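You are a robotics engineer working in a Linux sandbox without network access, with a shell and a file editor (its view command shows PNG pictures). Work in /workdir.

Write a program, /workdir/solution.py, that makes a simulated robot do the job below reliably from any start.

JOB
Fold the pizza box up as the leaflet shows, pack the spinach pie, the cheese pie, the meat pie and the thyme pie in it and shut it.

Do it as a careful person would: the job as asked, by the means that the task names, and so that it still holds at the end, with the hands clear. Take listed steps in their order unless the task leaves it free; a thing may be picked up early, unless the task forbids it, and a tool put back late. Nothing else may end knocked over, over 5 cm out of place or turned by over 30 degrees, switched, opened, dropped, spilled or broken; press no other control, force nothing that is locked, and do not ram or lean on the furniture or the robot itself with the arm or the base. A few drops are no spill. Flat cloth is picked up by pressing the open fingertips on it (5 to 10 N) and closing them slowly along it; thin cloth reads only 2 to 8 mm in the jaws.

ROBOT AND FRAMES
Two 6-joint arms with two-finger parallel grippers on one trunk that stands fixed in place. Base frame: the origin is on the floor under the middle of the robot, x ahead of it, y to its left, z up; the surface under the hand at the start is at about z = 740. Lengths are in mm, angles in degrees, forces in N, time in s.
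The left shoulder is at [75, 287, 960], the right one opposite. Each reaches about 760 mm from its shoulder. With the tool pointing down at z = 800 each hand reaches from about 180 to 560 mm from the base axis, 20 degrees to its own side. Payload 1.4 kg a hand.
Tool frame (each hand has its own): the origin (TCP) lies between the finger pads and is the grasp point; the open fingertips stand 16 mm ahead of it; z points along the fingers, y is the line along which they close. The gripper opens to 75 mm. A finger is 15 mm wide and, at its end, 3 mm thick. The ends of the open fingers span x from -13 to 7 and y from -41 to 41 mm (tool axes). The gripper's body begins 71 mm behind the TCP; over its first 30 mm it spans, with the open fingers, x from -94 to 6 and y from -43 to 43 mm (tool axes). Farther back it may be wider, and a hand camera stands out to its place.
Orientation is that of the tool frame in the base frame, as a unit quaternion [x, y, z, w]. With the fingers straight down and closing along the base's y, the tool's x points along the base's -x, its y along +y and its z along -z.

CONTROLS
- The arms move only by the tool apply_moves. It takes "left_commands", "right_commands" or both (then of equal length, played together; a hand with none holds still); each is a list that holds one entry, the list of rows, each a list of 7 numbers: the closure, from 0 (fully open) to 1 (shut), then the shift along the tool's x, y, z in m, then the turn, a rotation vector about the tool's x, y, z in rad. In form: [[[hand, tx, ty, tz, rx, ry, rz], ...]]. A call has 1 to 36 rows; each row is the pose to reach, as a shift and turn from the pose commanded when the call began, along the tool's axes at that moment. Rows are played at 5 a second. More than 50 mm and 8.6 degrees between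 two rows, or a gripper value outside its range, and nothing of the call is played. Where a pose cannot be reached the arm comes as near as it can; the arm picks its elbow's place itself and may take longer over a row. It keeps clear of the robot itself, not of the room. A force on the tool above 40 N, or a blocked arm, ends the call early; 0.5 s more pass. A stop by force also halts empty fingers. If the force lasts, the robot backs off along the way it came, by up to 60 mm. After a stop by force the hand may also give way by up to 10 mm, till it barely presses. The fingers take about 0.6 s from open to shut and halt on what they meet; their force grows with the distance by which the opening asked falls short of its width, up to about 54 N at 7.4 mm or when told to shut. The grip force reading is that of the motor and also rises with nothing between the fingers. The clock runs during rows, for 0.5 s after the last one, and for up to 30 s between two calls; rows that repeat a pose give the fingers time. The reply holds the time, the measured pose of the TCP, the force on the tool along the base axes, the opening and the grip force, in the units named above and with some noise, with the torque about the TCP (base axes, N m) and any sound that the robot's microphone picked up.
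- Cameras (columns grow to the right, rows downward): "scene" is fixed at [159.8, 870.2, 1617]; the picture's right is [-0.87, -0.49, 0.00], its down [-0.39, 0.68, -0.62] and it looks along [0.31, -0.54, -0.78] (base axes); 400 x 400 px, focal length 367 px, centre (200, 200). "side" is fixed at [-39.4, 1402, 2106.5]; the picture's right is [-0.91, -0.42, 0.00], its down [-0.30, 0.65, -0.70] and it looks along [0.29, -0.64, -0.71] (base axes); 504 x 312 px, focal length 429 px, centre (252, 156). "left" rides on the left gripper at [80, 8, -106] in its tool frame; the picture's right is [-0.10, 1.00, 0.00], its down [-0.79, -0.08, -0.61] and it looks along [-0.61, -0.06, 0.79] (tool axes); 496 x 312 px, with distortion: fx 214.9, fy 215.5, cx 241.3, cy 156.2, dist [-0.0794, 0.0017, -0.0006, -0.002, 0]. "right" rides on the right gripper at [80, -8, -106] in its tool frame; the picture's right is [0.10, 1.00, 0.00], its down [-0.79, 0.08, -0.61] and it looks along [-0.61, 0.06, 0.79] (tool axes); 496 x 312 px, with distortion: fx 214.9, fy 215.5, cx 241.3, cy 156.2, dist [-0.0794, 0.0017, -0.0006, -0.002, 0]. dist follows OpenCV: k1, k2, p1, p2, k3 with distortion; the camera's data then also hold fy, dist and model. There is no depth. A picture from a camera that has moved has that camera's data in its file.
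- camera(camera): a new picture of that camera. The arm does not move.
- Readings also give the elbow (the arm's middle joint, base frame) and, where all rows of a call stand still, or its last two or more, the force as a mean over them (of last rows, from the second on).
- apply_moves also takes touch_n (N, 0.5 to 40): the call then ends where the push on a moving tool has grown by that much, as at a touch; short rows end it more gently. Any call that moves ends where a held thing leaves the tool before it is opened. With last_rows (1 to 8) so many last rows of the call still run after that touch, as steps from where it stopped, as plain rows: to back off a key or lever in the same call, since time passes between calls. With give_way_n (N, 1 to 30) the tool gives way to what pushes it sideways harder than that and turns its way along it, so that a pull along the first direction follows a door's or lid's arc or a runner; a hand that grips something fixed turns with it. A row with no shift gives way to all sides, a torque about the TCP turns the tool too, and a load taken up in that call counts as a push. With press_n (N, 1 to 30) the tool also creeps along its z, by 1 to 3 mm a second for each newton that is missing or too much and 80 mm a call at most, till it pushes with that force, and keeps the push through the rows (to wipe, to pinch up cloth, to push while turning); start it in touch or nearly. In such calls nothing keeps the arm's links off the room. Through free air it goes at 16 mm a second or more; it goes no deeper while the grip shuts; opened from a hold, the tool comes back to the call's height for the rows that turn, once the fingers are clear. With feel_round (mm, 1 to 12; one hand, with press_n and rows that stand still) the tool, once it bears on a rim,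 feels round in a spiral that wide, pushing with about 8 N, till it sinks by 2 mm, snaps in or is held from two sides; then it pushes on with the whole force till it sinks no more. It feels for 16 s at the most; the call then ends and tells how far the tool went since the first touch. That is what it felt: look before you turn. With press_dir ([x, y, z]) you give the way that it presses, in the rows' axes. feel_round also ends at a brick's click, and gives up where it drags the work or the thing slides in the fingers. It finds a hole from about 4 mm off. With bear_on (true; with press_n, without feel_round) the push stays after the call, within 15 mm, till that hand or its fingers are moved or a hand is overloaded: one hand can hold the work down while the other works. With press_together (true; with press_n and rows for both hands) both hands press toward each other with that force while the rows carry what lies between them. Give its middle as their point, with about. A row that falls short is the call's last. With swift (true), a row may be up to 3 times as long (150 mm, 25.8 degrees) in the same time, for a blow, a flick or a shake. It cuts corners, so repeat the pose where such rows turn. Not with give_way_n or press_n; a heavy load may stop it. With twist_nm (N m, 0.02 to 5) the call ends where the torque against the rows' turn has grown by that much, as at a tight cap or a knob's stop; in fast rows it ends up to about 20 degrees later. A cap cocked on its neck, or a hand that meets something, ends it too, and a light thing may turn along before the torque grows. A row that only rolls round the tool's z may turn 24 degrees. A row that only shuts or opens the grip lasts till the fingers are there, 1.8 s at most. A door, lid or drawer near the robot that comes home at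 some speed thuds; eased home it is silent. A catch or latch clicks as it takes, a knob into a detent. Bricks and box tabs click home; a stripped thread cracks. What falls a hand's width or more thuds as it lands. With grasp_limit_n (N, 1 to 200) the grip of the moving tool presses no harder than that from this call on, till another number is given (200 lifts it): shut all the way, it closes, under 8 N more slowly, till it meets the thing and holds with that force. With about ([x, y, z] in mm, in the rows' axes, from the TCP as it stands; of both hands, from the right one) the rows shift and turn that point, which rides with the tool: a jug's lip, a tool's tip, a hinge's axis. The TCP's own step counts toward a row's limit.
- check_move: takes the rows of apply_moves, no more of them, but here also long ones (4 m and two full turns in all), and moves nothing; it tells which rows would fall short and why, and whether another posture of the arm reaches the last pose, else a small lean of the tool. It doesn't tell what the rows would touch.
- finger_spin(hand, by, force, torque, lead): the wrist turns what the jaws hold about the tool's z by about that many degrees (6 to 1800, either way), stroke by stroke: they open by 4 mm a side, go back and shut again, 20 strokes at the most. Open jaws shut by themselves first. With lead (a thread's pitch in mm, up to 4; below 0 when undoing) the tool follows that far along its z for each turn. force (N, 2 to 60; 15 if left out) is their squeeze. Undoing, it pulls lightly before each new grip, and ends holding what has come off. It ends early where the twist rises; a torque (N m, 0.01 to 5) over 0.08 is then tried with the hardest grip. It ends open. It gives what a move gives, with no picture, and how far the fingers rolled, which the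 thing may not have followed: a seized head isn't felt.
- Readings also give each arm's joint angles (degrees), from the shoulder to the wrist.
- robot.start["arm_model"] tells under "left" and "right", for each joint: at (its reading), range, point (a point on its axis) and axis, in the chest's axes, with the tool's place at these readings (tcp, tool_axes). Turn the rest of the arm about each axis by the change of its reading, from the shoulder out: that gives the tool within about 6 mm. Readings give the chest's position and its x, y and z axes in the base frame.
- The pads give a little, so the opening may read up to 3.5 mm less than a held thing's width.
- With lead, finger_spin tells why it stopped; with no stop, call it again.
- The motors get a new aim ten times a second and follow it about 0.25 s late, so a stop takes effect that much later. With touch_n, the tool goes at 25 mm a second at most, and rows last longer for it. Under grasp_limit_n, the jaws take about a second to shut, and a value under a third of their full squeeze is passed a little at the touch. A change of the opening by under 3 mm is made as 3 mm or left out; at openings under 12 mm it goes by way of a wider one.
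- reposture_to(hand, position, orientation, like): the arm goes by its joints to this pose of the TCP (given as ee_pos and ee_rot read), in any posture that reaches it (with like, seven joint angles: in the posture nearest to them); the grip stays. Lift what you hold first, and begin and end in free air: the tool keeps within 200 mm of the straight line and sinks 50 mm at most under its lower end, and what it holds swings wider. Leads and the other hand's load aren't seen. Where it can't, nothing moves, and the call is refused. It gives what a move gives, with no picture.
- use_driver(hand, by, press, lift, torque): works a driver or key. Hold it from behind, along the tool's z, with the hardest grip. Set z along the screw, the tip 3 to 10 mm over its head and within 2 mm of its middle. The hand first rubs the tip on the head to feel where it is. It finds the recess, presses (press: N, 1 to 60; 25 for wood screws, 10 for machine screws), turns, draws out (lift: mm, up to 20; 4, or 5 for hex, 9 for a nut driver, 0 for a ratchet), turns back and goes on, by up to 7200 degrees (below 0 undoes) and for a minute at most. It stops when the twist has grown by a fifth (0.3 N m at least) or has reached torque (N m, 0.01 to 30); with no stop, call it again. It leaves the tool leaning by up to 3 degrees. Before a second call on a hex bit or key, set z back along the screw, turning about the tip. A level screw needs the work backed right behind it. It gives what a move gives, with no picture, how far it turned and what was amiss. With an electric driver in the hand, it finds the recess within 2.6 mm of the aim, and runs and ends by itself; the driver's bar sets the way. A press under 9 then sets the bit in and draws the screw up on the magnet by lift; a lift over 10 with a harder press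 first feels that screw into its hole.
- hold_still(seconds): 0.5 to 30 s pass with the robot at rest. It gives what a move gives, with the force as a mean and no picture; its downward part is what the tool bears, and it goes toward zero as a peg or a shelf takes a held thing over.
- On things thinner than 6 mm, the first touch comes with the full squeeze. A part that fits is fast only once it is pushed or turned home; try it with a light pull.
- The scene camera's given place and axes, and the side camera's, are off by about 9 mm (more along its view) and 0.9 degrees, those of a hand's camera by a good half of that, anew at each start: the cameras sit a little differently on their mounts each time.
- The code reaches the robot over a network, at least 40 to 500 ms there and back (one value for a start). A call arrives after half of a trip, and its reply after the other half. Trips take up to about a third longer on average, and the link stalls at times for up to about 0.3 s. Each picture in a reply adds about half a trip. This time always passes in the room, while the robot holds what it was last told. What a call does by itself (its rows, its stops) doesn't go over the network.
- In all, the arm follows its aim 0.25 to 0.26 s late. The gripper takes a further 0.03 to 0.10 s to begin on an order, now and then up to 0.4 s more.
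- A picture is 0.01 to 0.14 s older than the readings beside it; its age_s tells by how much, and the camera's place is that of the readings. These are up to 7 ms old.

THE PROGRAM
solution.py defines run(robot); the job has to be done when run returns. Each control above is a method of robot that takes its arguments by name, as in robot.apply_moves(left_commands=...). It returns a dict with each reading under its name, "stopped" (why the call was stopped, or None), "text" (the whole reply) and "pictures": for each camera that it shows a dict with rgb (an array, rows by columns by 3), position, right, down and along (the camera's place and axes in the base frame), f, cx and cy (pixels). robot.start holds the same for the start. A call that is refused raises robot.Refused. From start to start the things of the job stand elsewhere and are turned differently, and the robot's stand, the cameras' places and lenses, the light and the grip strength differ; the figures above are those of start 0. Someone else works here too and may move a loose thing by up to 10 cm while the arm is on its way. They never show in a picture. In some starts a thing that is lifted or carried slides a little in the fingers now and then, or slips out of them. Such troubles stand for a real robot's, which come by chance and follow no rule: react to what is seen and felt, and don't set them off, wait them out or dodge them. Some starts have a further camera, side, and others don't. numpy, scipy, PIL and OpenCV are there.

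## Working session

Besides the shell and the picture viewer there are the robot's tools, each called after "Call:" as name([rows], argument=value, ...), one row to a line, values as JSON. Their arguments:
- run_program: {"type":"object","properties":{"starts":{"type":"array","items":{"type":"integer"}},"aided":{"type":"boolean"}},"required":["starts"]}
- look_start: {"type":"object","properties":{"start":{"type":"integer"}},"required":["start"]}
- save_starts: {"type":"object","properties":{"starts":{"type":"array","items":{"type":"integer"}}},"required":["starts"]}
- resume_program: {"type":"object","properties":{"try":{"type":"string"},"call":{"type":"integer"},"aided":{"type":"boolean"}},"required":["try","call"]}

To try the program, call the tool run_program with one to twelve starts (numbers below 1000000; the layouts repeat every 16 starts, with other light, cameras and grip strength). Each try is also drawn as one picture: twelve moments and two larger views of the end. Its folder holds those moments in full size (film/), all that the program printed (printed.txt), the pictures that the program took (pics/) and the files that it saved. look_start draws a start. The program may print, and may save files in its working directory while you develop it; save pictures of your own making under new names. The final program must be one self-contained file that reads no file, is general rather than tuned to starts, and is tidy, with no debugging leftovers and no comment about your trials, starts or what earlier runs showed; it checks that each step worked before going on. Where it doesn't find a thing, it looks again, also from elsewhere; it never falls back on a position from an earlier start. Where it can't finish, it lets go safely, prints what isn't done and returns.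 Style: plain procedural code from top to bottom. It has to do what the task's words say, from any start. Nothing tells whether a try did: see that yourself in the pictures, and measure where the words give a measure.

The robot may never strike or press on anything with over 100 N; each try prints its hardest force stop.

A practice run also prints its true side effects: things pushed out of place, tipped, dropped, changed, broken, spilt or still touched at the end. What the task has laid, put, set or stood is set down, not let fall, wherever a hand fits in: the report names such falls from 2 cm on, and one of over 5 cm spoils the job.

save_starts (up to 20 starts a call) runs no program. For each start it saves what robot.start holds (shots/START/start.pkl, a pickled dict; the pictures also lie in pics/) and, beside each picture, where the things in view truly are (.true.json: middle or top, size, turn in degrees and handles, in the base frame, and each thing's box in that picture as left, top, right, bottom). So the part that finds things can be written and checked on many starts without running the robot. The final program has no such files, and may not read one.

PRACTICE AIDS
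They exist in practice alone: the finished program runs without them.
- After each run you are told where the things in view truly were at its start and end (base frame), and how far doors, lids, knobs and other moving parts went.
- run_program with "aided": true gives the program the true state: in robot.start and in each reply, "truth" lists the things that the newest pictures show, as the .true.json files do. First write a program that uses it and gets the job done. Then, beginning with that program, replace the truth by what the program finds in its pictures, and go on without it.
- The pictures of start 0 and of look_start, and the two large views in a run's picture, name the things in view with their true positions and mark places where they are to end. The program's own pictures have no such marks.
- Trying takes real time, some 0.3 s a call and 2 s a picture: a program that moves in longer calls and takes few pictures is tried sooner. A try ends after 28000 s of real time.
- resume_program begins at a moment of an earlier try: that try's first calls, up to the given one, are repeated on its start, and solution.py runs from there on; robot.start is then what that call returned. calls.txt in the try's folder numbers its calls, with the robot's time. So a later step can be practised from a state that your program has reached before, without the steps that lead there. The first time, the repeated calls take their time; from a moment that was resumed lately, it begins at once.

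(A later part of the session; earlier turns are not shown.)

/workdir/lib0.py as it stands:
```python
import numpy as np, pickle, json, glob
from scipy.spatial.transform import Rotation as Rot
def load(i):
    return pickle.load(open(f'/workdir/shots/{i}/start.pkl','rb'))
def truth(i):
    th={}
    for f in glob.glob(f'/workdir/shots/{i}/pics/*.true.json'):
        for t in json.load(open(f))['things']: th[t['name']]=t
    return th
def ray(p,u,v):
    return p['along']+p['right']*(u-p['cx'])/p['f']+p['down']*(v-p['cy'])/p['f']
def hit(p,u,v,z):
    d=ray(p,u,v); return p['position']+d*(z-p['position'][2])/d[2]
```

Call:
run_program(starts=[9], aided=true)

```text
start 9: the program ran to its end; ended at 86 s after 66 calls; force stops 0; side effects: none; picture: runs/004_start9/film.png
truly, at the start (base frame, mm): pizza box middle [359.0, 180.0, 741.0], turned 1.0 degrees; spinach pie middle [542.0, -238.0, 754.0], turned 141.0 degrees; pizza box inside top [359.0, 182.0, 743.0], turned 1.0 degrees; cheese pie middle [427.0, -247.0, 753.0], turned -47.0 degrees; meat pie middle [489.0, -181.0, 753.0], turned 132.0 degrees; thyme pie middle [484.0, -300.0, 753.0], turned 145.0 degrees; pizza box left front ear middle [237.0, 51.0, 741.0], turned to -0.0 degrees (shut 90.0, open 0.0); pizza box front wall middle [360.0, 52.0, 741.0], turned to -0.0 degrees (shut 90.0, open 0.0); pizza box wall top middle [361.0, 22.0, 741.0], turned to -0.0 degrees (shut 90.0, open 0.0); pizza box inner wall middle [361.0, -7.0, 741.0], turned to 0.0 degrees (shut 90.0, open 0.0); pizza box left side middle [236.0, 179.0, 741.0], turned to 0.0 degrees (shut 90.0, open 0.0); pizza box right front ear middle [483.0, 54.0, 741.0], turned to -0.0 degrees (shut 90.0, open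 0.0); red tin middle [410.0, -830.0, 760.0], turned -96.0 degrees; pizza box left back ear middle [235.0, 307.0, 741.0], turned to 0.0 degrees (shut 90.0, open 0.0); pizza box right side middle [482.0, 181.0, 741.0], turned to 0.0 degrees (shut 90.0, open 0.0); pizza box back wall middle [358.0, 308.0, 741.0], turned to -0.0 degrees (shut 90.0, open 0.0)
truly, at the end (base frame, mm): pizza box middle [359.0, 180.0, 741.0], turned 1.0 degrees; spinach pie middle [542.0, -238.0, 754.0], turned 141.0 degrees; pizza box inside top [359.0, 182.0, 743.0], turned 1.0 degrees; cheese pie middle [427.0, -247.0, 753.0], turned -47.0 degrees; meat pie middle [489.0, -181.0, 753.0], turned 132.0 degrees; thyme pie middle [484.0, -300.0, 753.0], turned 145.0 degrees; pizza box front wall middle [360.0, 52.0, 742.0], turned to 0.0 degrees (shut 90.0, open 0.0); pizza box wall top middle [361.0, 22.0, 742.0], turned to -0.0 degrees (shut 90.0, open 0.0); pizza box inner wall middle [361.0, -7.0, 742.0], turned to -0.0 degrees (shut 90.0, open 0.0); pizza box right front ear middle [483.0, 54.0, 742.0], turned to 0.0 degrees (shut 90.0, open 0.0); small baking tin middle [486.0, -241.0, 746.0], turned 137.0 degrees; pizza box right side middle [482.0, 181.0, 742.0], turned to 0.0 degrees (shut 90.0, open 0.0); pizza box left front ear middle [237.0, 51.0, 742.0], turned to 0.0 degrees (shut 90.0, open 0.0); pizza box left side middle [236.0, 179.0, 742.0], turned to 0.0 degrees (shut 90.0, open 0.0); pizza box back wall middle [358.0, 308.0, 742.0], turned to 0.0 degrees (shut 90.0, open 0.0); pizza box right back ear middle [481.0, 309.0, 742.0], turned to 0.0 degrees (shut 90.0, open 0.0)
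truly, parts that move: pizza box left front ear turns from 90 (shut) to 0 (open) degrees: -0 at the start, -0 to -0 on the way, 0 at the end; pizza box front wall turns from 90 (shut) to 0 (open) degrees: -0 at the start, -0 to -0 on the way, 0 at the end; pizza box wall top turns from 90 (shut) to 0 (open) degrees: -0 at the start, -0 to -0 on the way, -0 at the end; pizza box inner wall turns from 90 (shut) to 0 (open) degrees: 0 at the start, 0 to 0 on the way, -0 at the end; pizza box left side turns from 90 (shut) to 0 (open) degrees: 0 at the start, 0 to 0 on the way, 0 at the end; pizza box right front ear turns from 90 (shut) to 0 (open) degrees: -0 at the start, -0 to -0 on the way, 0 at the end; pizza box left back ear turns from 90 (shut) to 0 (open) degrees: 0 at the start, 0 to 0 on the way, 0 at the end; pizza box right side turns from 90 (shut) to 0 (open) degrees: 0 at the start, 0 to 0 on the way, 0 at the end
   0.5  5.9] op 0.0 46.0
l t 39.9 cmd [359. 180. 746.] err [ 1.2 -0.4 12.4] [ 0.  -0.2  0. ] F [-2.   0.9  8.8] op 0.0 46.0
l t 41.2 cmd [359. 180. 743.] err [ 1.2 -0.4 15.3] [ 0.  -0.2  0. ] F [-2.   1.1 10.8] op 0.0 45.8
l t 42.5 cmd [359. 180. 740.] err [ 1.1 -0.6 18.3] [ 0.  -0.1  0. ] F [-1.5  1.4 12.6] op 0.0 46.2
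l t 43.7 cmd [359. 180. 737.] err [ 1.2 -0.4 21.3] [-0.1 -0.1  0. ] F [-2.   1.4 13.9] op 0.0 46.1
l t 45.0 cmd [359. 180. 737.] err [ 1.2 -0.4 21.3] [-0.1 -0.1  0. ] F [-2.1  1.2 13.5] op 0.0 45.9
l t 46.3 cmd [359. 180. 740.] err [ 1.3 -0.3 18.4] [-0.1 -0.1  0. ] F [-1.6  0.7 11.8] op 0.0 46.0
l t 47.5 cmd [359. 180. 743.] err [ 1.2 -0.3 15.3] [-0.1 -0.1  0. ] F [-1.3  0.7 10.3] op 0.0 45.8
l t 48.8 cmd [359. 180. 746.] err [ 1.1 -0.8 12.3] [-0.1 -0.1  0. ] F [-1.1  0.8  8.8] op 0.0 46.1
l t 50.0 cmd [359. 180. 749.] err [ 1.1 -0.7  9.4] [-0.1 -0.1 -0.1] F [ 0.6 -0.1  7. ] op 0.0 46.2
l t 51.3 cmd [359. 180. 752.] err [ 1.1 -0.8  6.4] [-0.1 -0.1 -0.1] F [ 0.5 -0.2  4.8] op 0.0 45.6
l t 52.6 cmd [359. 180. 755.] err [ 1.1 -0.7  3.5] [-0.1 -0.1 -0.1] F [ 1.  -0.6  3.4] op 0.0 45.8
l t 53.8 cmd [359. 180. 758.] err [ 1.1 -0.7  0.6] [-0.1 -0.1 -0.1] F [ 1.1 -0.2  1. ] op 0.0 45.8
l t 55.1 cmd [359. 180. 761.] err [ 0.9 -0.7 -1.4] [-0.1 -0.1 -0.1] F [ 1.1 -0.3 -0.4] op 0.0 45.9
l t 56.4 cmd [359. 180. 764.] err [ 0.  -0.3 -1.7] [-0.1  0.1 -0.1] F [ 0.6 -0.1 -0.7] op 0.0 46.3
l t 57.6 cmd [359. 180. 767.] err [-0.7 -0.2 -2.4] [ 0.   0.2 -0.1] F [ 0.2 -0.  -0.6] op 0.0 46.3
l t 58.9 cmd [359. 180. 770.] err [-1.3  0.1 -2.1] [ 0.   0.3 -0.1] F [ 0.5  0.1 -0.5] op 0.0 46.1
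l t 60.1 cmd [359. 180. 773.] err [-1.7 -0.2 -3.1] [ 0.1  0.5 -0.1] F [ 0.4 -0.1 -0.6] op 0.0 46.3
l t 62.4 cmd [400.  50. 900.] err [-0.8  0.8  0.5] [-0.3  0.   0. ] F [-2.1  1.4 -0.2] op 75.0 0.1
r t 67.1 cmd [ 400. -200.  930.] err [-0.4 -0.7 -0.9] [-0.1  0.2  0. ] F [-1.5  0.5 -0.5] op 75.0 0.1
r t 69.0 cmd [ 400. -120.  900.] err [ 1.8 -1.2 -0.8] [-0.7 -0.  -0.2] F [ 0.8 -0.3 -0.4] op 75.0 0.1
l t 71.8 cmd [400.  50. 900.] err [0.9 0.5 0.3] [-0.  -0.1  0.3] F [ 0.5 -0.1  0.3] op 75.0 0.1
l t 74.8 cmd [400.  50. 900.] err [ 0.   0.5 -2.5] [0.1 0.2 0.3] F [ 2.1 -2.   0.5] op 75.0 0.1
l t 80.6 cmd [400.  50. 900.] err [-1.1  0.4 -2. ] [ 0.2  0.3 -0.2] F [ 0.1 -0.2 -0.3] op 75.0 0.0
l t 83.1 cmd [400.  50. 900.] err [ 1.1  1.2 -1.8] [ 0.1  0.2 -3.2] F [ 0.8 -1.6  0.3] op 75.0 0.0
l t 85.2 cmd [400.  50. 900.] err [ 0.5  1.6 -2.2] [ 0.   0.2 -3.2] F [ 0.1  0.  -0. ] op 0.0 45.6
```

```bash
cd /workdir; cat runs/004_start9/printed.txt | head -30; ls runs/004_start9
```

```text
l t 2.2 cmd [400. 180. 900.] err [-1.5  2.4  2.9] [ 0.2 -0.2  0.1] F [-2.4  0.7 -0.3] op 75.0 0.1
l t 4.3 cmd [380.  60. 840.] err [-2.7  2.4  0.8] [ 0.3  0.1 -0.4] F [-2.   1.  -0.4] op 75.0 0.0
l t 6.4 cmd [380. 180. 840.] err [-0.5 -0.6 -2.3] [0.1 0.5 0.2] F [ 1.3  0.  -0.3] op 75.0 0.1
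l t 8.5 cmd [380. 300. 840.] err [-0.4 -2.3 -3.2] [0.  0.4 0.3] F [ 2.2  0.  -0.2] op 75.0 0.1
l t 10.6 cmd [380. 430. 840.] err [-0.4 -0.3 -0.3] [ 0.1 -0.4  0.2] F [-1.7 -0.4  0.1] op 75.0 0.1
l t 12.5 cmd [380. 520. 840.] err [-0.2 -0.8 -0.5] [ 0.1 -0.4  0.2] F [-2.3 -0.9  0.1] op 75.0 0.0
l t 14.6 cmd [300. 430. 800.] err [-1.7  2.4 -2.8] [ 0.1  0.4 -0.1] F [ 1.1  0.8 -0.5] op 75.0 0.1
l t 16.7 cmd [430. 430. 800.] err [-0.8  2.4  1.1] [ 0.1  0.  -0.2] F [-1.9 -0.5  0.3] op 75.0 0.0
l t 18.8 cmd [440. 300. 800.] err [-0.6 -1.1 -3.3] [-0.   0.6 -0.5] F [ 0.7 -0.1  0.1] op 75.0 0.0
l t 21.1 cmd [300. 300. 800.] err [ 0.5 -0.4 -2.7] [-0.   0.3 -0.1] F [ 1.   0.2 -0.6] op 75.0 0.1
l t 23.8 cmd [300.  60. 800.] err [0.8 2.6 0.2] [-0.2 -0.6 -0.3] F [-0.9  0.5  0.3] op 75.0 0.1
l t 25.9 cmd [420.  70. 800.] err [-0.4 -1.6  2.9] [-0.1  0.2  0.2] F [-2.4  1.3  0.5] op 75.0 0.0
l t 28.2 cmd [359. 180. 790.] err [ 1.5 -0.3 -1.6] [0.1 0.3 0.1] F [ 1.1 -0.2 -0.4] op 0.0 46.4
l t 29.8 cmd [359. 180. 770.] err [ 2.1 -0.2  3.1] [-0.1 -0.5  0.1] F [-0.5 -0.4  0.7] op 0.0 46.0
l t 31.1 cmd [359. 180. 767.] err [0.9 0.1 2.7] [ 0.  -0.2  0. ] F [ 0.2 -0.2  0.5] op 0.0 45.8
l t 32.3 cmd [359. 180. 764.] err [ 1.5 -0.1  2.3] [-0.1 -0.3  0.1] F [-0.5  0.1  0.6] op 0.0 45.4
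l t 33.6 cmd [359. 180. 761.] err [0.8 0.1 2.6] [ 0.  -0.2  0. ] F [0.2 0.  0.4] op 0.0 45.7
l t 34.9 cmd [359. 180. 758.] err [ 1.1 -0.5  2.5] [-0.1 -0.3  0. ] F [-0.5  0.1  0.6] op 0.0 46.2
l t 36.1 cmd [359. 180. 755.] err [ 1.2 -0.1  3.7] [ 0.  -0.2  0. ] F [-0.4 -0.1  1.8] op 0.0 45.7
l t 37.4 cmd [359. 180. 752.] err [ 1.2 -0.2  6.5] [ 0.  -0.2  0. ] F [-0.7  0.3  4. ] op 0.0 45.6
l t 38.6 cmd [359. 180. 749.] err [1.3 0.  9.4] [ 0.  -0.2  0. ] F [-1.   0.5  5.9] op 0.0 46.0
l t 39.9 cmd [359. 180. 746.] err [ 1.2 -0.4 12.4] [ 0.  -0.2  0. ] F [-2.   0.9  8.8] op 0.0 46.0
l t 41.2 cmd [359. 180. 743.] err [ 1.2 -0.4 15.3] [ 0.  -0.2  0. ] F [-2.   1.1 10.8] op 0.0 45.8
l t 42.5 cmd [359. 180. 740.] err [ 1.1 -0.6 18.3] [ 0.  -0.1  0. ] F [-1.5  1.4 12.6] op 0.0 46.2
l t 43.7 cmd [359. 180. 737.] err [ 1.2 -0.4 21.3] [-0.1 -0.1  0. ] F [-2.   1.4 13.9] op 0.0 46.1
l t 45.0 cmd [359. 180. 737.] err [ 1.2 -0.4 21.3] [-0.1 -0.1  0. ] F [-2.1  1.2 13.5] op 0.0 45.9
l t 46.3 cmd [359. 180. 740.] err [ 1.3 -0.3 18.4] [-0.1 -0.1  0. ] F [-1.6  0.7 11.8] op 0.0 46.0
l t 47.5 cmd [359. 180. 743.] err [ 1.2 -0.3 15.3] [-0.1 -0.1  0. ] F [-1.3  0.7 10.3] op 0.0 45.8
l t 48.8 cmd [359. 180. 746.] err [ 1.1 -0.8 12.3] [-0.1 -0.1  0. ] F [-1.1  0.8  8.8] op 0.0 46.1
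l t 50.0 cmd [359. 180. 749.] err [ 1.1 -0.7  9.4] [-0.1 -0.1 -0.1] F [ 0.6 -0.1  7. ] op 0.0 46.2
calls.txt
film
film.png
log.pkl
pics
printed.txt
solution.py
```

```bash
cd /workdir; cat >> lib0.py <<'EOF'
import cv2
def proj(p,X):
    X=np.asarray(X,float); d=X-p['position']; z=d@p['along']; x=d@p['right']/z; y=d@p['down']/z
    if 'dist' in p:
        k1,k2,p1,p2,k3=p['dist']; r2=np.minimum(x*x+y*y,4); f=1+k1*r2+k2*r2*r2+k3*r2**3
        x,y=x*f+2*p1*x*y+p2*(r2+2*x*x), y*f+p1*(r2+2*y*y)+2*p2*x*y
    return np.stack([p['cx']+p['f']*x,p['cy']+p.get('fy',p['f'])*y],-1),z
def rect(p,c,yaw,u0,u1,v0,v1,s,z=743):
    U,V=np.meshgrid(np.arange(u0,u1,1/s),np.arange(v0,v1,1/s),indexing='ij')
    a=np.radians(yaw); X=np.stack([c[0]+U*np.cos(a)-V*np.sin(a),c[1]+U*np.sin(a)+V*np.cos(a),0*U+z],-1)
    uv,zz=proj(p,X); uv[zz<10]=-10
    return cv2.remap(p['rgb'],uv[...,0].astype(np.float32),uv[...,1].astype(np.float32),cv2.INTER_CUBIC)
def save(n,im): cv2.imwrite('/workdir/v/'+n+'.png',np.ascontiguousarray(im[...,::-1]))
def mosaic(ims,nc):
    ims=list(ims)
    while len(ims)%nc: ims.append(np.zeros_like(ims[0]))
    return np.vstack([np.hstack(ims[i:i+nc]) for i in range(0,len(ims),nc)])
def log(run): return pickle.load(open(glob.glob(f'/workdir/runs/{run:03d}_*/log.pkl')[0],'rb'))
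EOF
python3 -c "
from lib0 import *
L=log(4)
save('a',mosaic([l['pic']['rgb'] for l in L[:12]],3))
save('b',mosaic([l['pic']['rgb'] for l in L[12:]],3))
"
```

```text
(no output)
```

View /workdir/v/a.png

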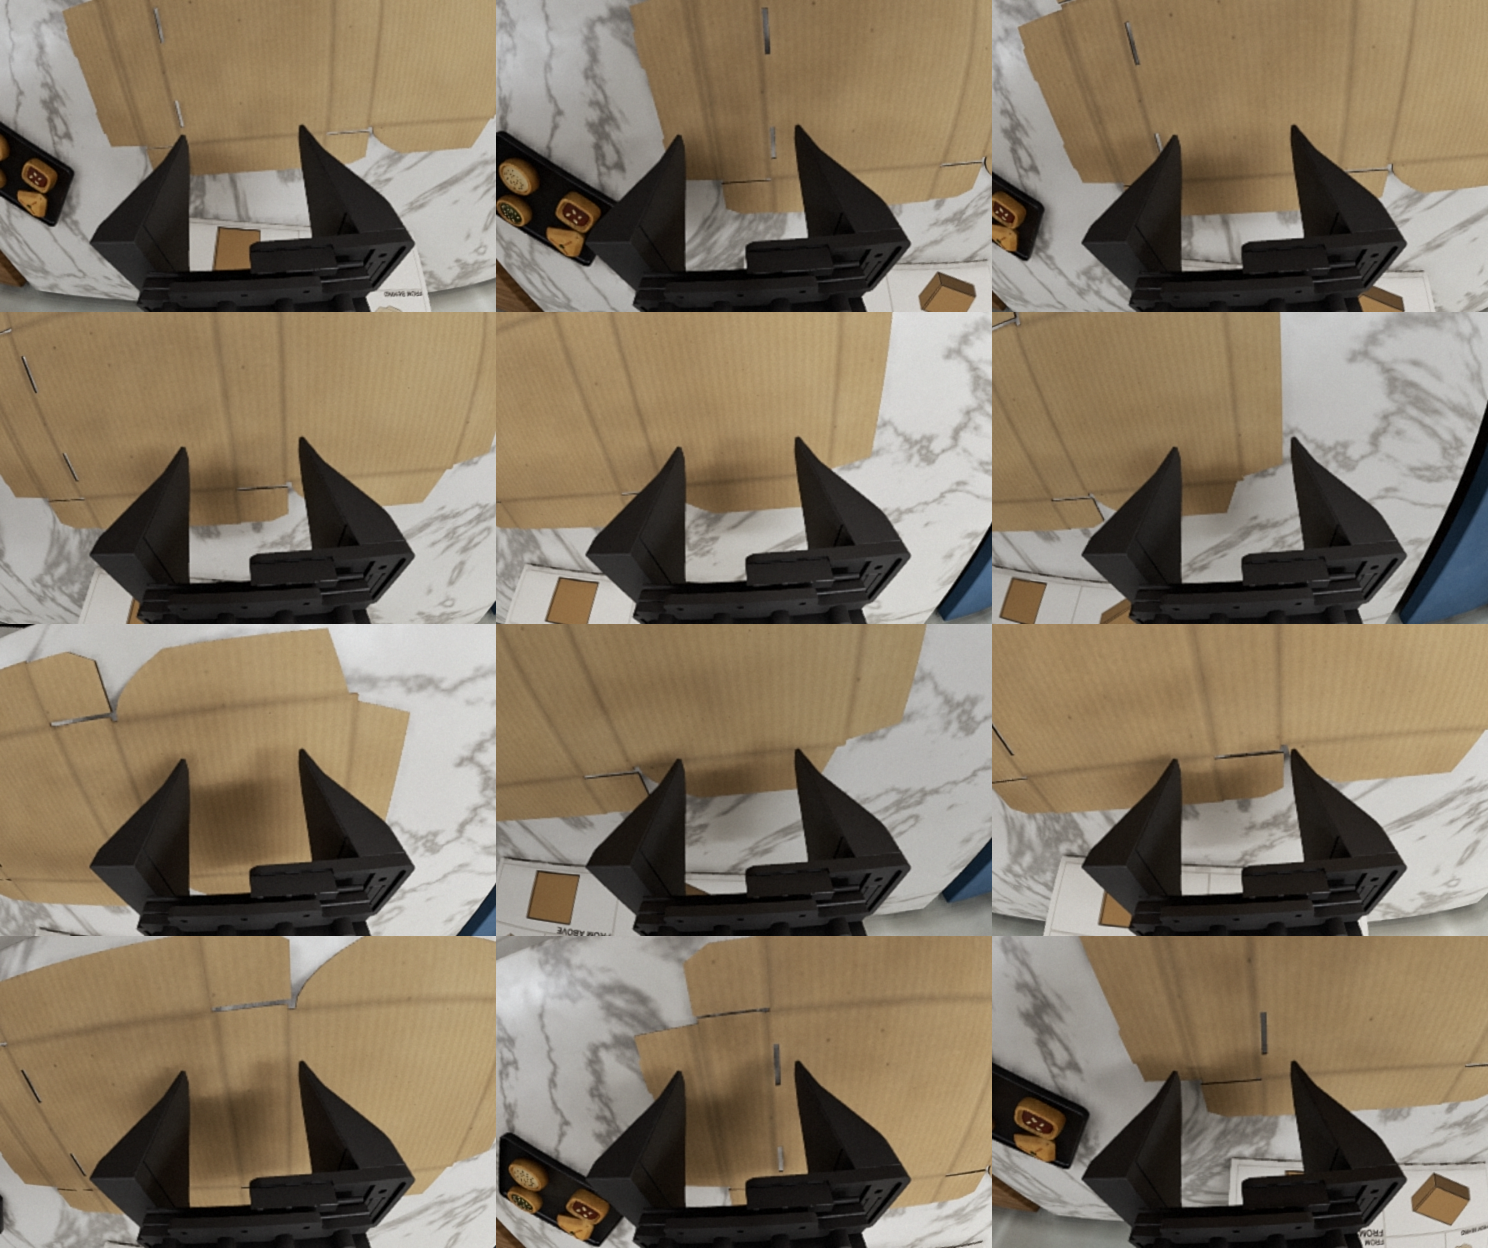

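View /workdir/v/b.png

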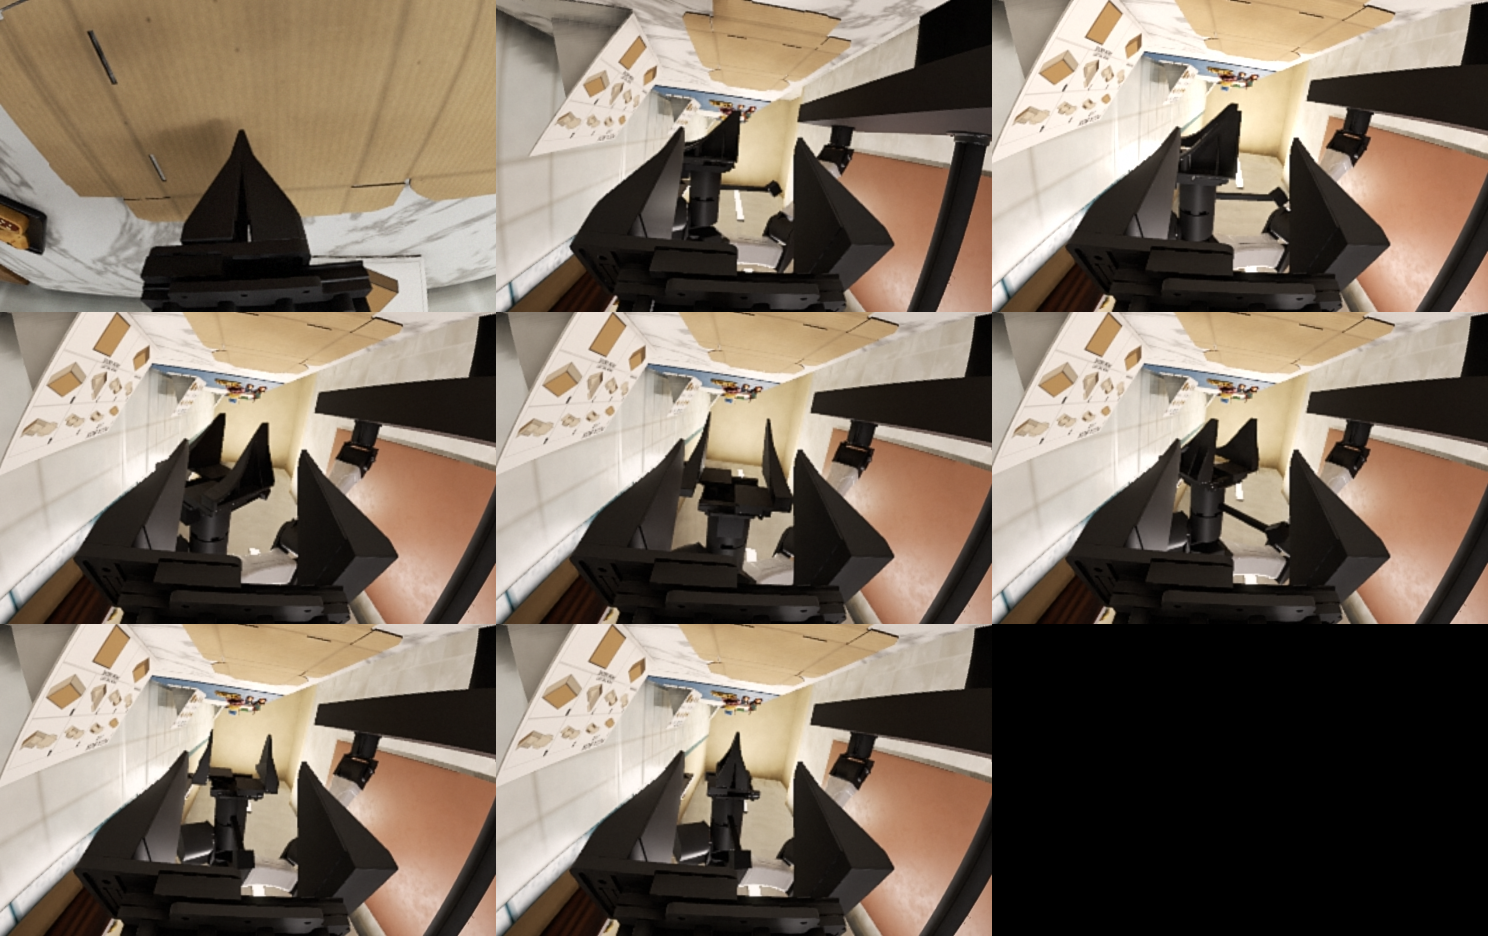

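```bash
cd /workdir; cat > t.py <<'EOF'
from lib0 import *
L=log(4)
out=[]
for k,ax in [(14,'xz'),(16,'yz'),(18,'yz'),(19,'yz')]:
    l=L[k];p=l['pic'];r=l['read'];P=np.array(r['left_ee_pos']);R=Rot.from_quat(r['left_ee_rot']).as_matrix()
    s=2.5
    Z,A=np.meshgrid(np.arange(-140,40,1/s),np.arange(-110,110,1/s),indexing='ij')
    if ax=='xz': X=np.stack([A,0*A-40,Z],-1)
    else: X=np.stack([0*A-3,A,Z],-1)
    uv,_=proj(p,X@R.T+P)
    im=cv2.remap(p['rgb'],uv[...,0].astype(np.float32),uv[...,1].astype(np.float32),cv2.INTER_CUBIC)
    im=(255*(im/255.)**0.5).astype(np.uint8)
    for a in range(-100,110,20): cv2.line(im,(int((a+110)*s),0),(int((a+110)*s),999),(255,0,0) if a==0 else (0,150,255),1)
    for z in range(-140,40,20): cv2.line(im,(0,int((z+140)*s)),(999,int((z+140)*s)),(255,0,0) if z==0 else (0,150,255),1)
    out.append(im)
save('a',mosaic(out,2))
EOF
python3 t.py
```

```text
(no output)
```

View /workdir/v/a.png

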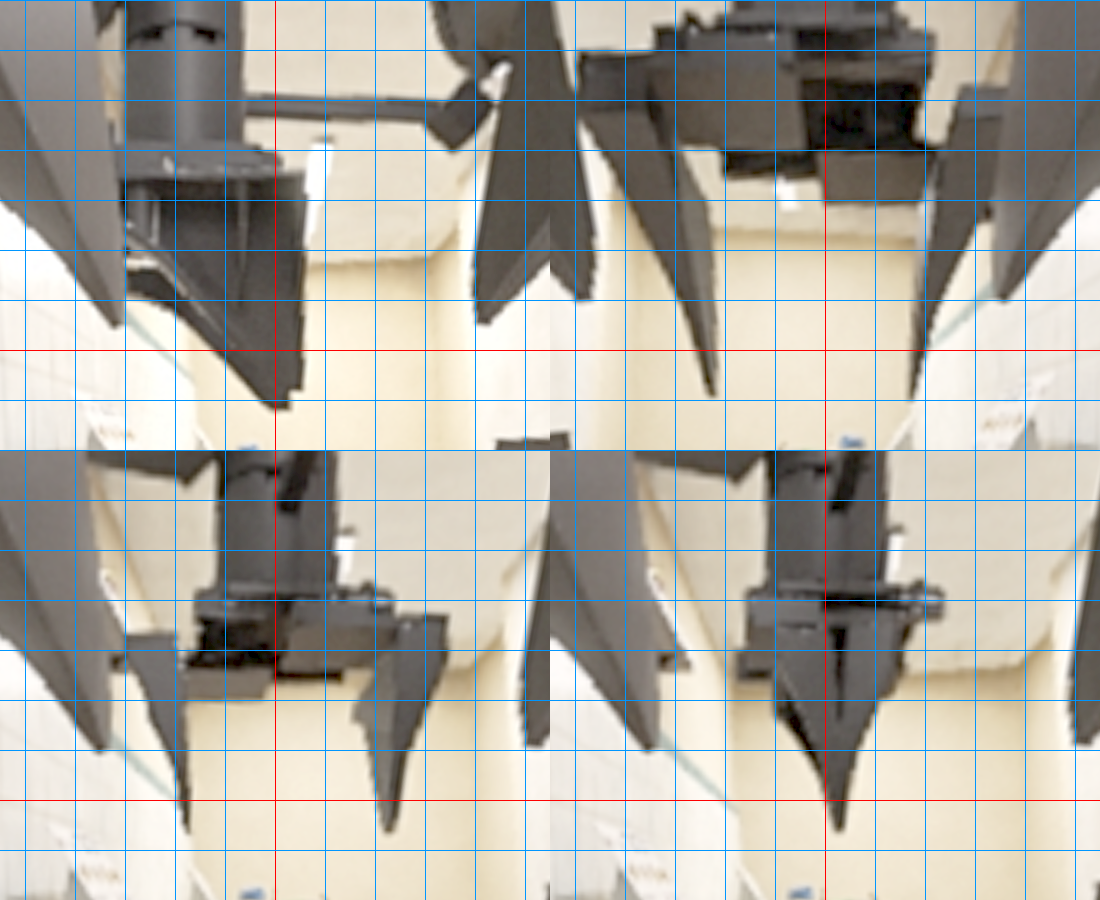

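```bash
cd /workdir; cat > t.py <<'EOF'
from lib0 import *
L=log(4)
out=[]
s=2.2
for k in [6,9,10]:
    im=rect(L[k]['pic'],(359,180),0.7,-170,-20,-240,420,s)
    out.append(im)
out.append(rect(load(9)['pictures']['scene'],(359,180),0.7,-170,170,-240,420,s))
im=np.vstack(out)
for v in range(-200,420,50): cv2.line(im,(int((v+240)*s),0),(int((v+240)*s),9999),(0,150,255),1)
save('a',im)
EOF
python3 t.py
```

```text
(no output)
```

View /workdir/v/a.png

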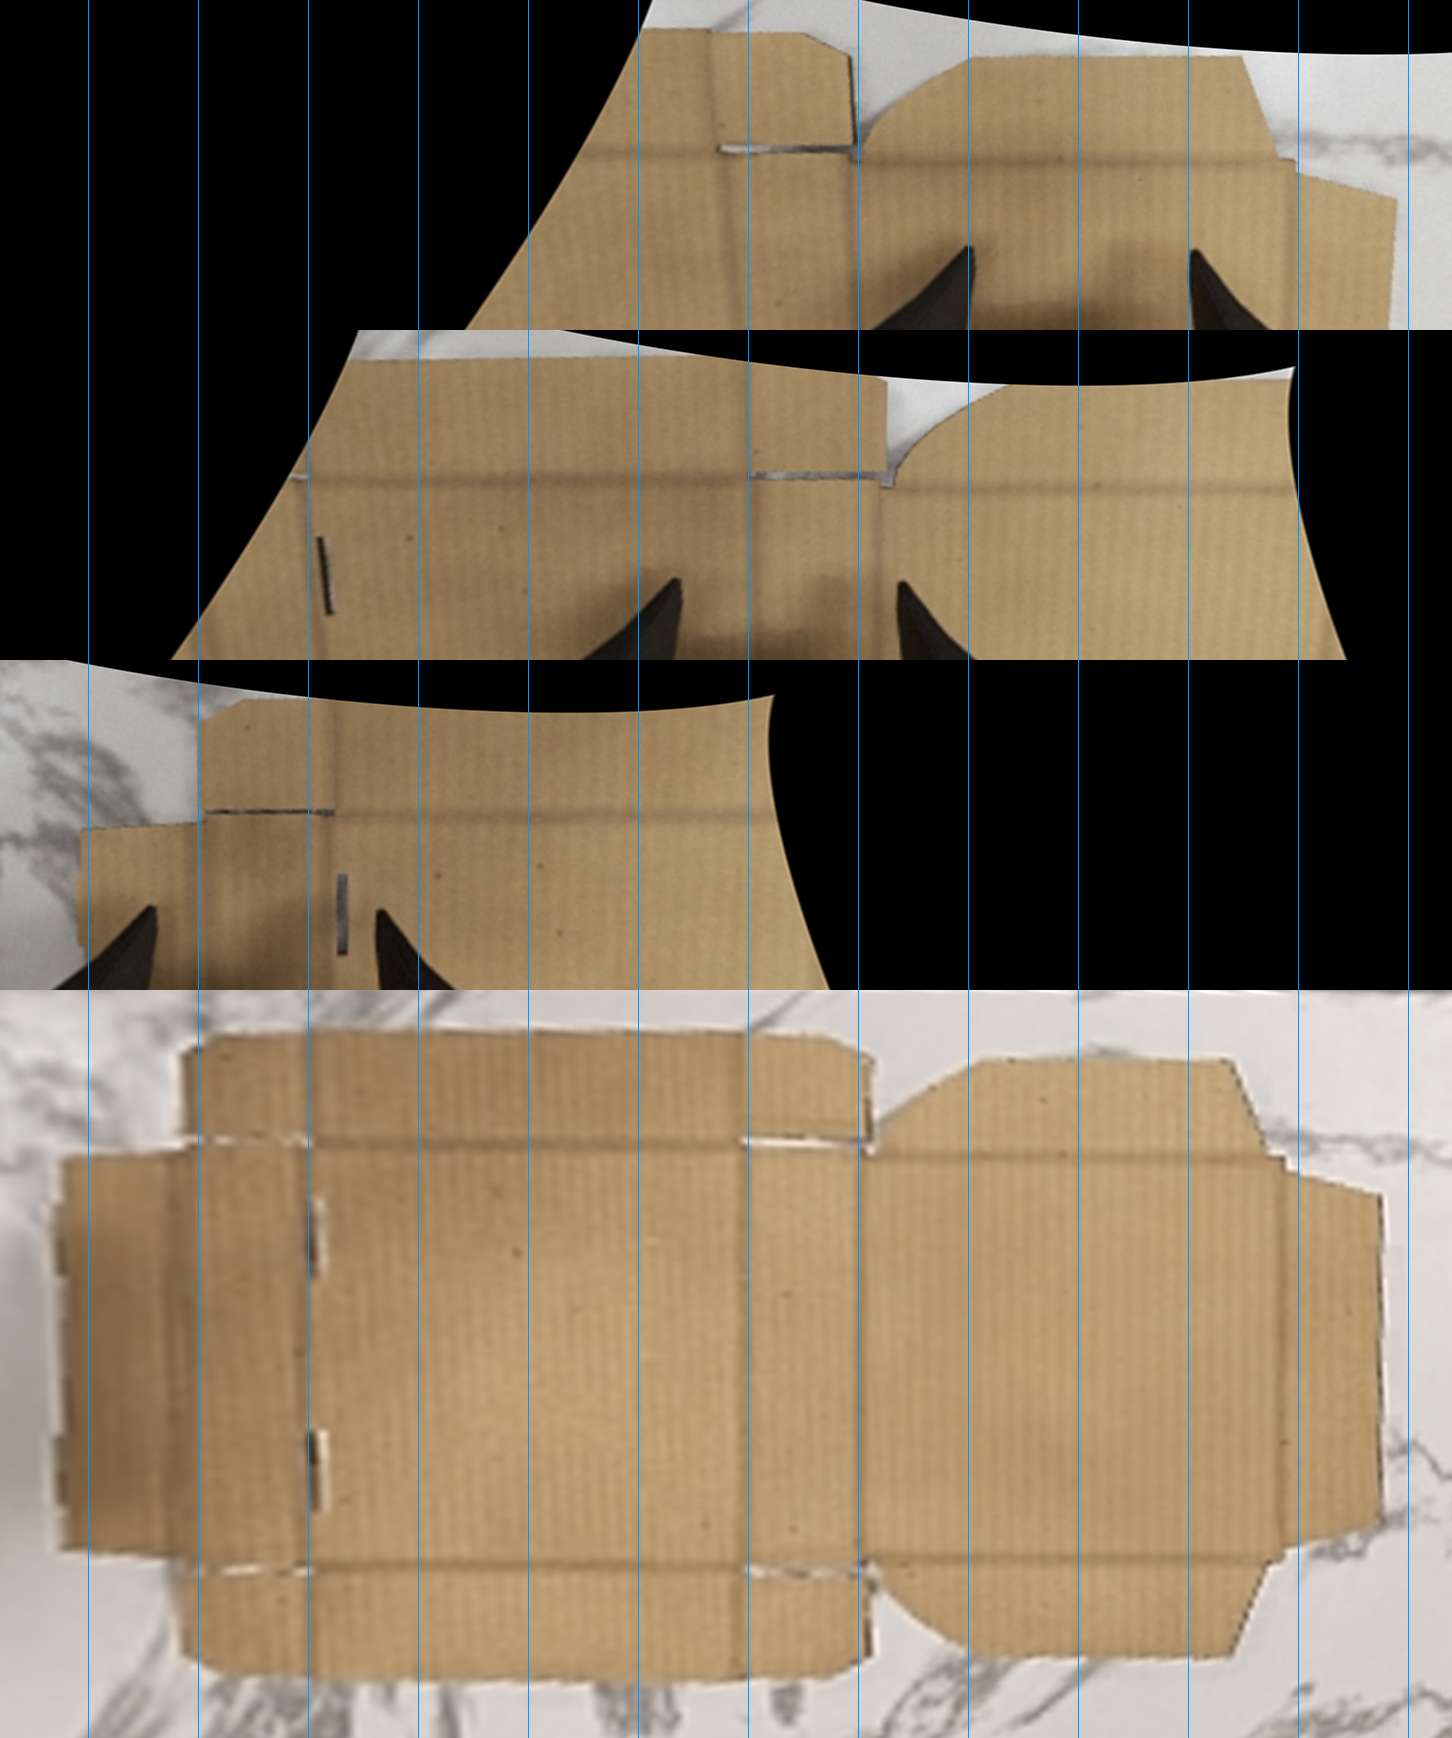

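```bash
cd /workdir; cat > boxm.py <<'EOF'
import numpy as np, cv2
from scipy.spatial.transform import Rotation as Rot
TABLE=740.0; HALF=1.5
def mirror(pts): return [(-u,v) for u,v in pts[::-1]]
def both(pts): return pts+mirror(pts)
SIDE=[(96.5,-98.3),(149.7,-98.3),(149.7,98.3),(96.5,98.3)]
EAR=[(98.5,98.3),(148.5,98.3),(148.5,137),(140,157),(98.5,157)]
FEAR=[(u,-v) for u,v in EAR[::-1]]
WING=[(91.9,162),(103,168),(116,181),(126,196),(134,212),(134,327),(91.9,342)]
# name: parent, point on the crease, crease axis, outline in the flat blank
PANELS={
 'base':(None,None,None,both([(96.5,-101.6),(96.5,101.6)])),
 'side+':('base',(96.5,0),(0,-1),SIDE),
 'side-':('base',(-96.5,0),(0,1),mirror(SIDE)),
 'fear+':('side+',(0,-98.3),(-1,0),FEAR),
 'fear-':('side-',(0,-98.3),(-1,0),mirror(FEAR)),
 'bear+':('side+',(0,98.3),(1,0),EAR),
 'bear-':('side-',(0,98.3),(1,0),mirror(EAR)),
 'front':('base',(0,-101.6),(-1,0),both([(96,-154.8),(96,-101.6)])),
 'top':('front',(0,-154.8),(-1,0),both([(93,-161.5),(93,-154.8)])),
 'inner':('top',(0,-161.5),(-1,0),both([(36,-213.5),(38,-217),(68,-217),(70,-213.5),(90,-213.5),(93,-161.5)])),
 'back':('base',(0,101.6),(1,0),both([(95.5,101.6),(95.5,154.6)])),
 'lid':('back',(0,154.6),(1,0),both([(91.9,154.6),(91.9,348.2)])),
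 'wing+':('lid',(91.9,0),(0,-1),WING),
 'wing-':('lid',(-91.9,0),(0,1),mirror(WING)),
 'flap':('lid',(0,348.2),(1,0),both([(86,348.2),(75,392.5)])),
}
def rot(axis,deg):
    x,y,z=axis; c,s=np.cos(np.radians(deg)),np.sin(np.radians(deg)); C=1-c
    return np.array([[c+x*x*C,x*y*C-z*s,x*z*C+y*s],[y*x*C+z*s,c+y*y*C,y*z*C-x*s],[z*x*C-y*s,z*y*C+x*s,c+z*z*C]])
def frames(st):
    F={'base':(rot((0,0,1),st['yaw']),np.array([st['x'],st['y'],TABLE+HALF]))}
    for n,(par,pt,ax,_) in PANELS.items():
        if par:
            R,t=F[par]; r=rot((*ax,0),st.get(n,0)); p=np.array([*pt,0.])
            F[n]=(R@r,t+R@(p-r@p))
    return F
def project(p,X):
    d=X-p['position']; z=d@p['along']; zz=np.maximum(z,1); x=d@p['right']/zz; y=d@p['down']/zz
    if 'dist' in p:
        k1,k2,p1,p2,k3=p['dist']; r2=np.minimum(x*x+y*y,4); f=1+k1*r2+k2*r2*r2+k3*r2**3
        x,y=x*f+2*p1*x*y+p2*(r2+2*x*x), y*f+p1*(r2+2*y*y)+2*p2*x*y
    return np.stack([p['cx']+p['f']*x,p['cy']+p.get('fy',p['f'])*y],-1),z
def edge_samples(step=4):
    out=[]
    for k,(n,(_,_,_,poly)) in enumerate(PANELS.items()):
        P=np.array(poly,float)
        for j,(a,b) in enumerate(zip(P,np.roll(P,-1,0))):
            L=np.linalg.norm(b-a); t=(b-a)/L; m=int(L/step)
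            for s in (np.arange(m)+0.5)/max(m,1): out.append((k,*(a+s*(b-a)),*t,j))
    return np.array(out)
SAMPLES=edge_samples()
def inside(poly,q):
    P=np.array(poly,float); A=P[:,None];B=np.roll(P,-1,0)[:,None]
    cross=(A[...,1]>q[:,1])!=(B[...,1]>q[:,1])
    xs=A[...,0]+(q[:,1]-A[...,1])*(B[...,0]-A[...,0])/(B[...,1]-A[...,1]+1e-12)
    return (cross&(q[:,0]<xs)).sum(0)%2==1
def cast(F,c,X):
    """Share of the way from c to each X at which the ray first meets card."""
    best=np.full(len(X),np.inf)
    for n,(R,t) in F.items():
        o=(c-t)@R; d=(X-c)@R
        for z in (-HALF,HALF):
            s=(z-o[2])/(d[:,2]+1e-12); ok=(s>0)&inside(PANELS[n][3],o[:2]+s[:,None]*d[:,:2])
            best=np.where(ok,np.minimum(best,s),best)
    return best
def place(F,k,loc):
    Rs=np.array([f[0] for f in F.values()]); ts=np.array([f[1] for f in F.values()])
    return np.einsum('nij,nj->ni',Rs[k],loc)+ts[k]
def moved(p,d):
    q=dict(p); R=Rot.from_rotvec(np.radians(d[3:6])).as_matrix()
    q['position']=p['position']+d[:3]
    for k in('right','down','along'): q[k]=R@p[k]
    return q
def sample(im,uv):
    return cv2.remap(im,uv[...,0].astype(np.float32),uv[...,1].astype(np.float32),cv2.INTER_LINEAR,borderMode=cv2.BORDER_CONSTANT,borderValue=np.nan)
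def outline(F,p):
    """Points of the box's outline against the background."""
    k=SAMPLES[:,0].astype(int); z0=np.zeros(len(k))
    loc=np.c_[SAMPLES[:,1:3],z0]; X=place(F,k,loc)
    T=place(F,k,loc+np.c_[SAMPLES[:,3:5],z0])-X
    O=place(F,k,loc+np.c_[SAMPLES[:,4],-SAMPLES[:,3],z0])-X
    N=np.cross(O,T); M=np.cross(X-p['position'],T); M/=np.linalg.norm(M,axis=1)[:,None]
    M*=np.sign((M*O).sum(1))[:,None]
    loc[:,2]=HALF*np.sign((M*N).sum(1)); X=X+N*loc[:,2:]
    ok=np.isinf(cast(F,p['position'],X+1.0*M))&np.isinf(cast(F,p['position'],X+6*M))
    uv,z=project(p,X); t=project(p,X+T)[0]-uv; n=np.c_[t[:,1],-t[:,0]]; n/=np.linalg.norm(n,axis=1)[:,None]+1e-9
    n*=np.sign(((project(p,X+M)[0]-uv)*n).sum(1))[:,None]
    h,w=p['rgb'].shape[:2]; ok&=(z>30)&(uv[:,0]>3)&(uv[:,0]<w-4)&(uv[:,1]>3)&(uv[:,1]<h-4)
    return k[ok],loc[ok],uv[ok],n[ok],np.nonzero(ok)[0]
def maps(p):
    im=cv2.GaussianBlur(p['rgb'].astype(np.float32),(0,0),0.6)
    tan=(im[...,0]-im[...,2])/(im[...,0]+im[...,2]+10)
    return tan,im.max(2),im[...,2]
def match(mp,uv,n,W):
    s=np.arange(-W-3,W+3.01,0.5); q=uv[:,None]+s[None,:,None]*n[:,None]
    tan=sample(mp[0],q); val=sample(mp[1],q); blue=sample(mp[2],q)
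    g=(tan[:,:-12]+tan[:,2:-10]-tan[:,12:]-tan[:,10:-2])/2
    g[~(np.minimum(val[:,:-12],val[:,12:])>60)]=0
    g=np.nan_to_num(g); i=np.argmax(g,1); r=np.arange(len(i)); ok=g[r,i]>0.09
    # sub-pixel place: half way between the two sides in blue
    j=i[:,None]+np.arange(13); b=blue[r[:,None],j]; a=tan[r[:,None],j]
    fa=np.clip((a-a[:,-1:])/(a[:,:1]-a[:,-1:]+1e-6),0,1)
    d=s[i]+(fa.sum(1)-0.5)*0.5
    return np.nan_to_num(d),ok&np.isfinite(d)
def fit_cam(p,st,d0=None,Ws=(25,25,15,10,6,4,3,3),prior=(15,15,15,5,5,5)):
    F=frames(st); mp=maps(p); d=np.zeros(6) if d0 is None else np.array(d0,float)
    for W in Ws:
        q=moved(p,d); k,loc,uv,n,idx=outline(F,q); X=place(F,k,loc)
        e,ok=match(mp,uv,n,W)
        J=np.stack([((project(moved(p,d+0.01*np.eye(6)[i]),X)[0]-uv)*n).sum(1)/0.01 for i in range(6)],1)[ok]; e=e[ok]
        dd=np.zeros(6); P=np.diag(1/np.array(prior)**2.)
        for it in range(5):
            r=e-J@dd; w=1/(1+(r/max(W/5,0.6))**2)/max(W/5,0.6)**2/4
            Hh=J.T@(J*w[:,None])+P; dd=np.linalg.solve(Hh,J.T@(w*e)-P@d)
        d=d+dd
    return d,dict(k=k[ok],idx=idx[ok],r=e-J@dd,uv=uv[ok],n=n[ok],all=uv,sd=np.sqrt(np.diag(np.linalg.inv(Hh))),loc=loc[ok])
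EOF
cat > t.py <<'EOF'
from lib0 import *
from boxm import *
np.set_printoptions(precision=1,suppress=True,linewidth=200)
L=log(4); st=dict(x=359,y=180.3,yaw=0.7)
ims=[]
for l in L[:13]:
    p=l['pic']; d,o=fit_cam(p,st)
    print(d,o['sd'],len(o['r']),np.median(abs(o['r'])).round(2),np.array(l['read']['left_joint angles'])[[0,1,3,4,5,6]])
    im=p['rgb'].copy()
    for u in o['all']: cv2.circle(im,tuple(np.round(u).astype(int)),1,(255,0,0),-1)
    ims.append(im)
save('a',mosaic(ims[:12],3))
EOF
time python3 t.py
```

```text
[-12.6   0.9  -9.3  -2.2  -5.    0.2] [2.  1.4 0.6 0.2 0.4 0.1] 198 0.31 [15.5 45.  63.8 85.5 86.2 15.2]
[-7.1 -0.3 -9.4 -2.7 -3.7 -0.4] [2.2 1.1 1.2 0.2 0.5 0.1] 124 0.25 [30.7 55.6 59.  78.7 82.7 29.5]
[-13.6  -2.1  -9.9  -2.   -5.2   0.3] [1.5 1.7 0.6 0.2 0.3 0.1] 167 0.27 [16.5 45.  79.4 70.5 85.7 16.2]
[-13.5   1.1 -12.7  -1.2  -6.1   0.1] [1.9 1.1 1.3 0.1 0.5 0.1] 141 0.27 [ 0.2 41.5 85.9 68.  89.8  0.5]
[  3.7   0.3 -10.8   0.6  -2.5   1.3] [7.  7.  2.4 1.1 1.5 1. ] 124 0.18 [-17.8  44.6  79.2  70.1  94.5 -17. ]
[-2.5  7.  -6.5 -0.1 -2.6  0.2] [5.3 2.7 5.3 0.5 1.6 0.4] 137 0.22 [-28.5  53.   63.8  76.1  97.  -27.4]
[ -8.8  10.4 -13.4  -0.8  -5.3  -0.7] [0.8 0.6 0.6 0.1 0.2 0.1] 179 0.34 [-22.1  35.3 107.3  51.7  95.9 -21.5]
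[-12.7  21.7 -12.8  -3.   -5.8  -2.3] [2.5 3.3 1.5 0.6 0.8 0.6] 130 0.31 [-17.1  49.4  76.6  58.8  91.6 -17.3]
[-12.6  -0.1  -8.5  -0.7  -5.4   0.4] [3.8 0.8 2.5 0.1 1.2 0.1] 128 0.26 [ 0.2 48.2 80.  57.3 90.  -0.2]
[-6.6  7.6 -8.9 -1.9 -4.4 -0.6] [1.  0.6 1.  0.1 0.3 0.1] 153 0.33 [  0.1  31.4 114.   49.8  90.    0. ]
[ 0.2  3.7 -0.1 -3.1 -1.2 -1. ] [1.5 0.7 1.3 0.1 0.4 0.1] 111 0.18 [36.2 43.3 91.4 57.  81.4 34.9]
[-6.6  8.5  1.6 -3.5 -2.1 -1.7] [2.3 2.9 1.7 0.4 0.6 0.5] 114 0.14 [29.8 51.5 71.  57.5 89.8 30. ]
[-8.6  6.7 -4.5 -2.7 -3.8 -1. ] [1.2 4.2 0.9 0.4 0.3 0.5] 144 0.31 [ 19.2  33.3 107.6  39.4  90.   19.3]
real	0m1.432s
user	0m1.488s
sys	0m0.096s
```

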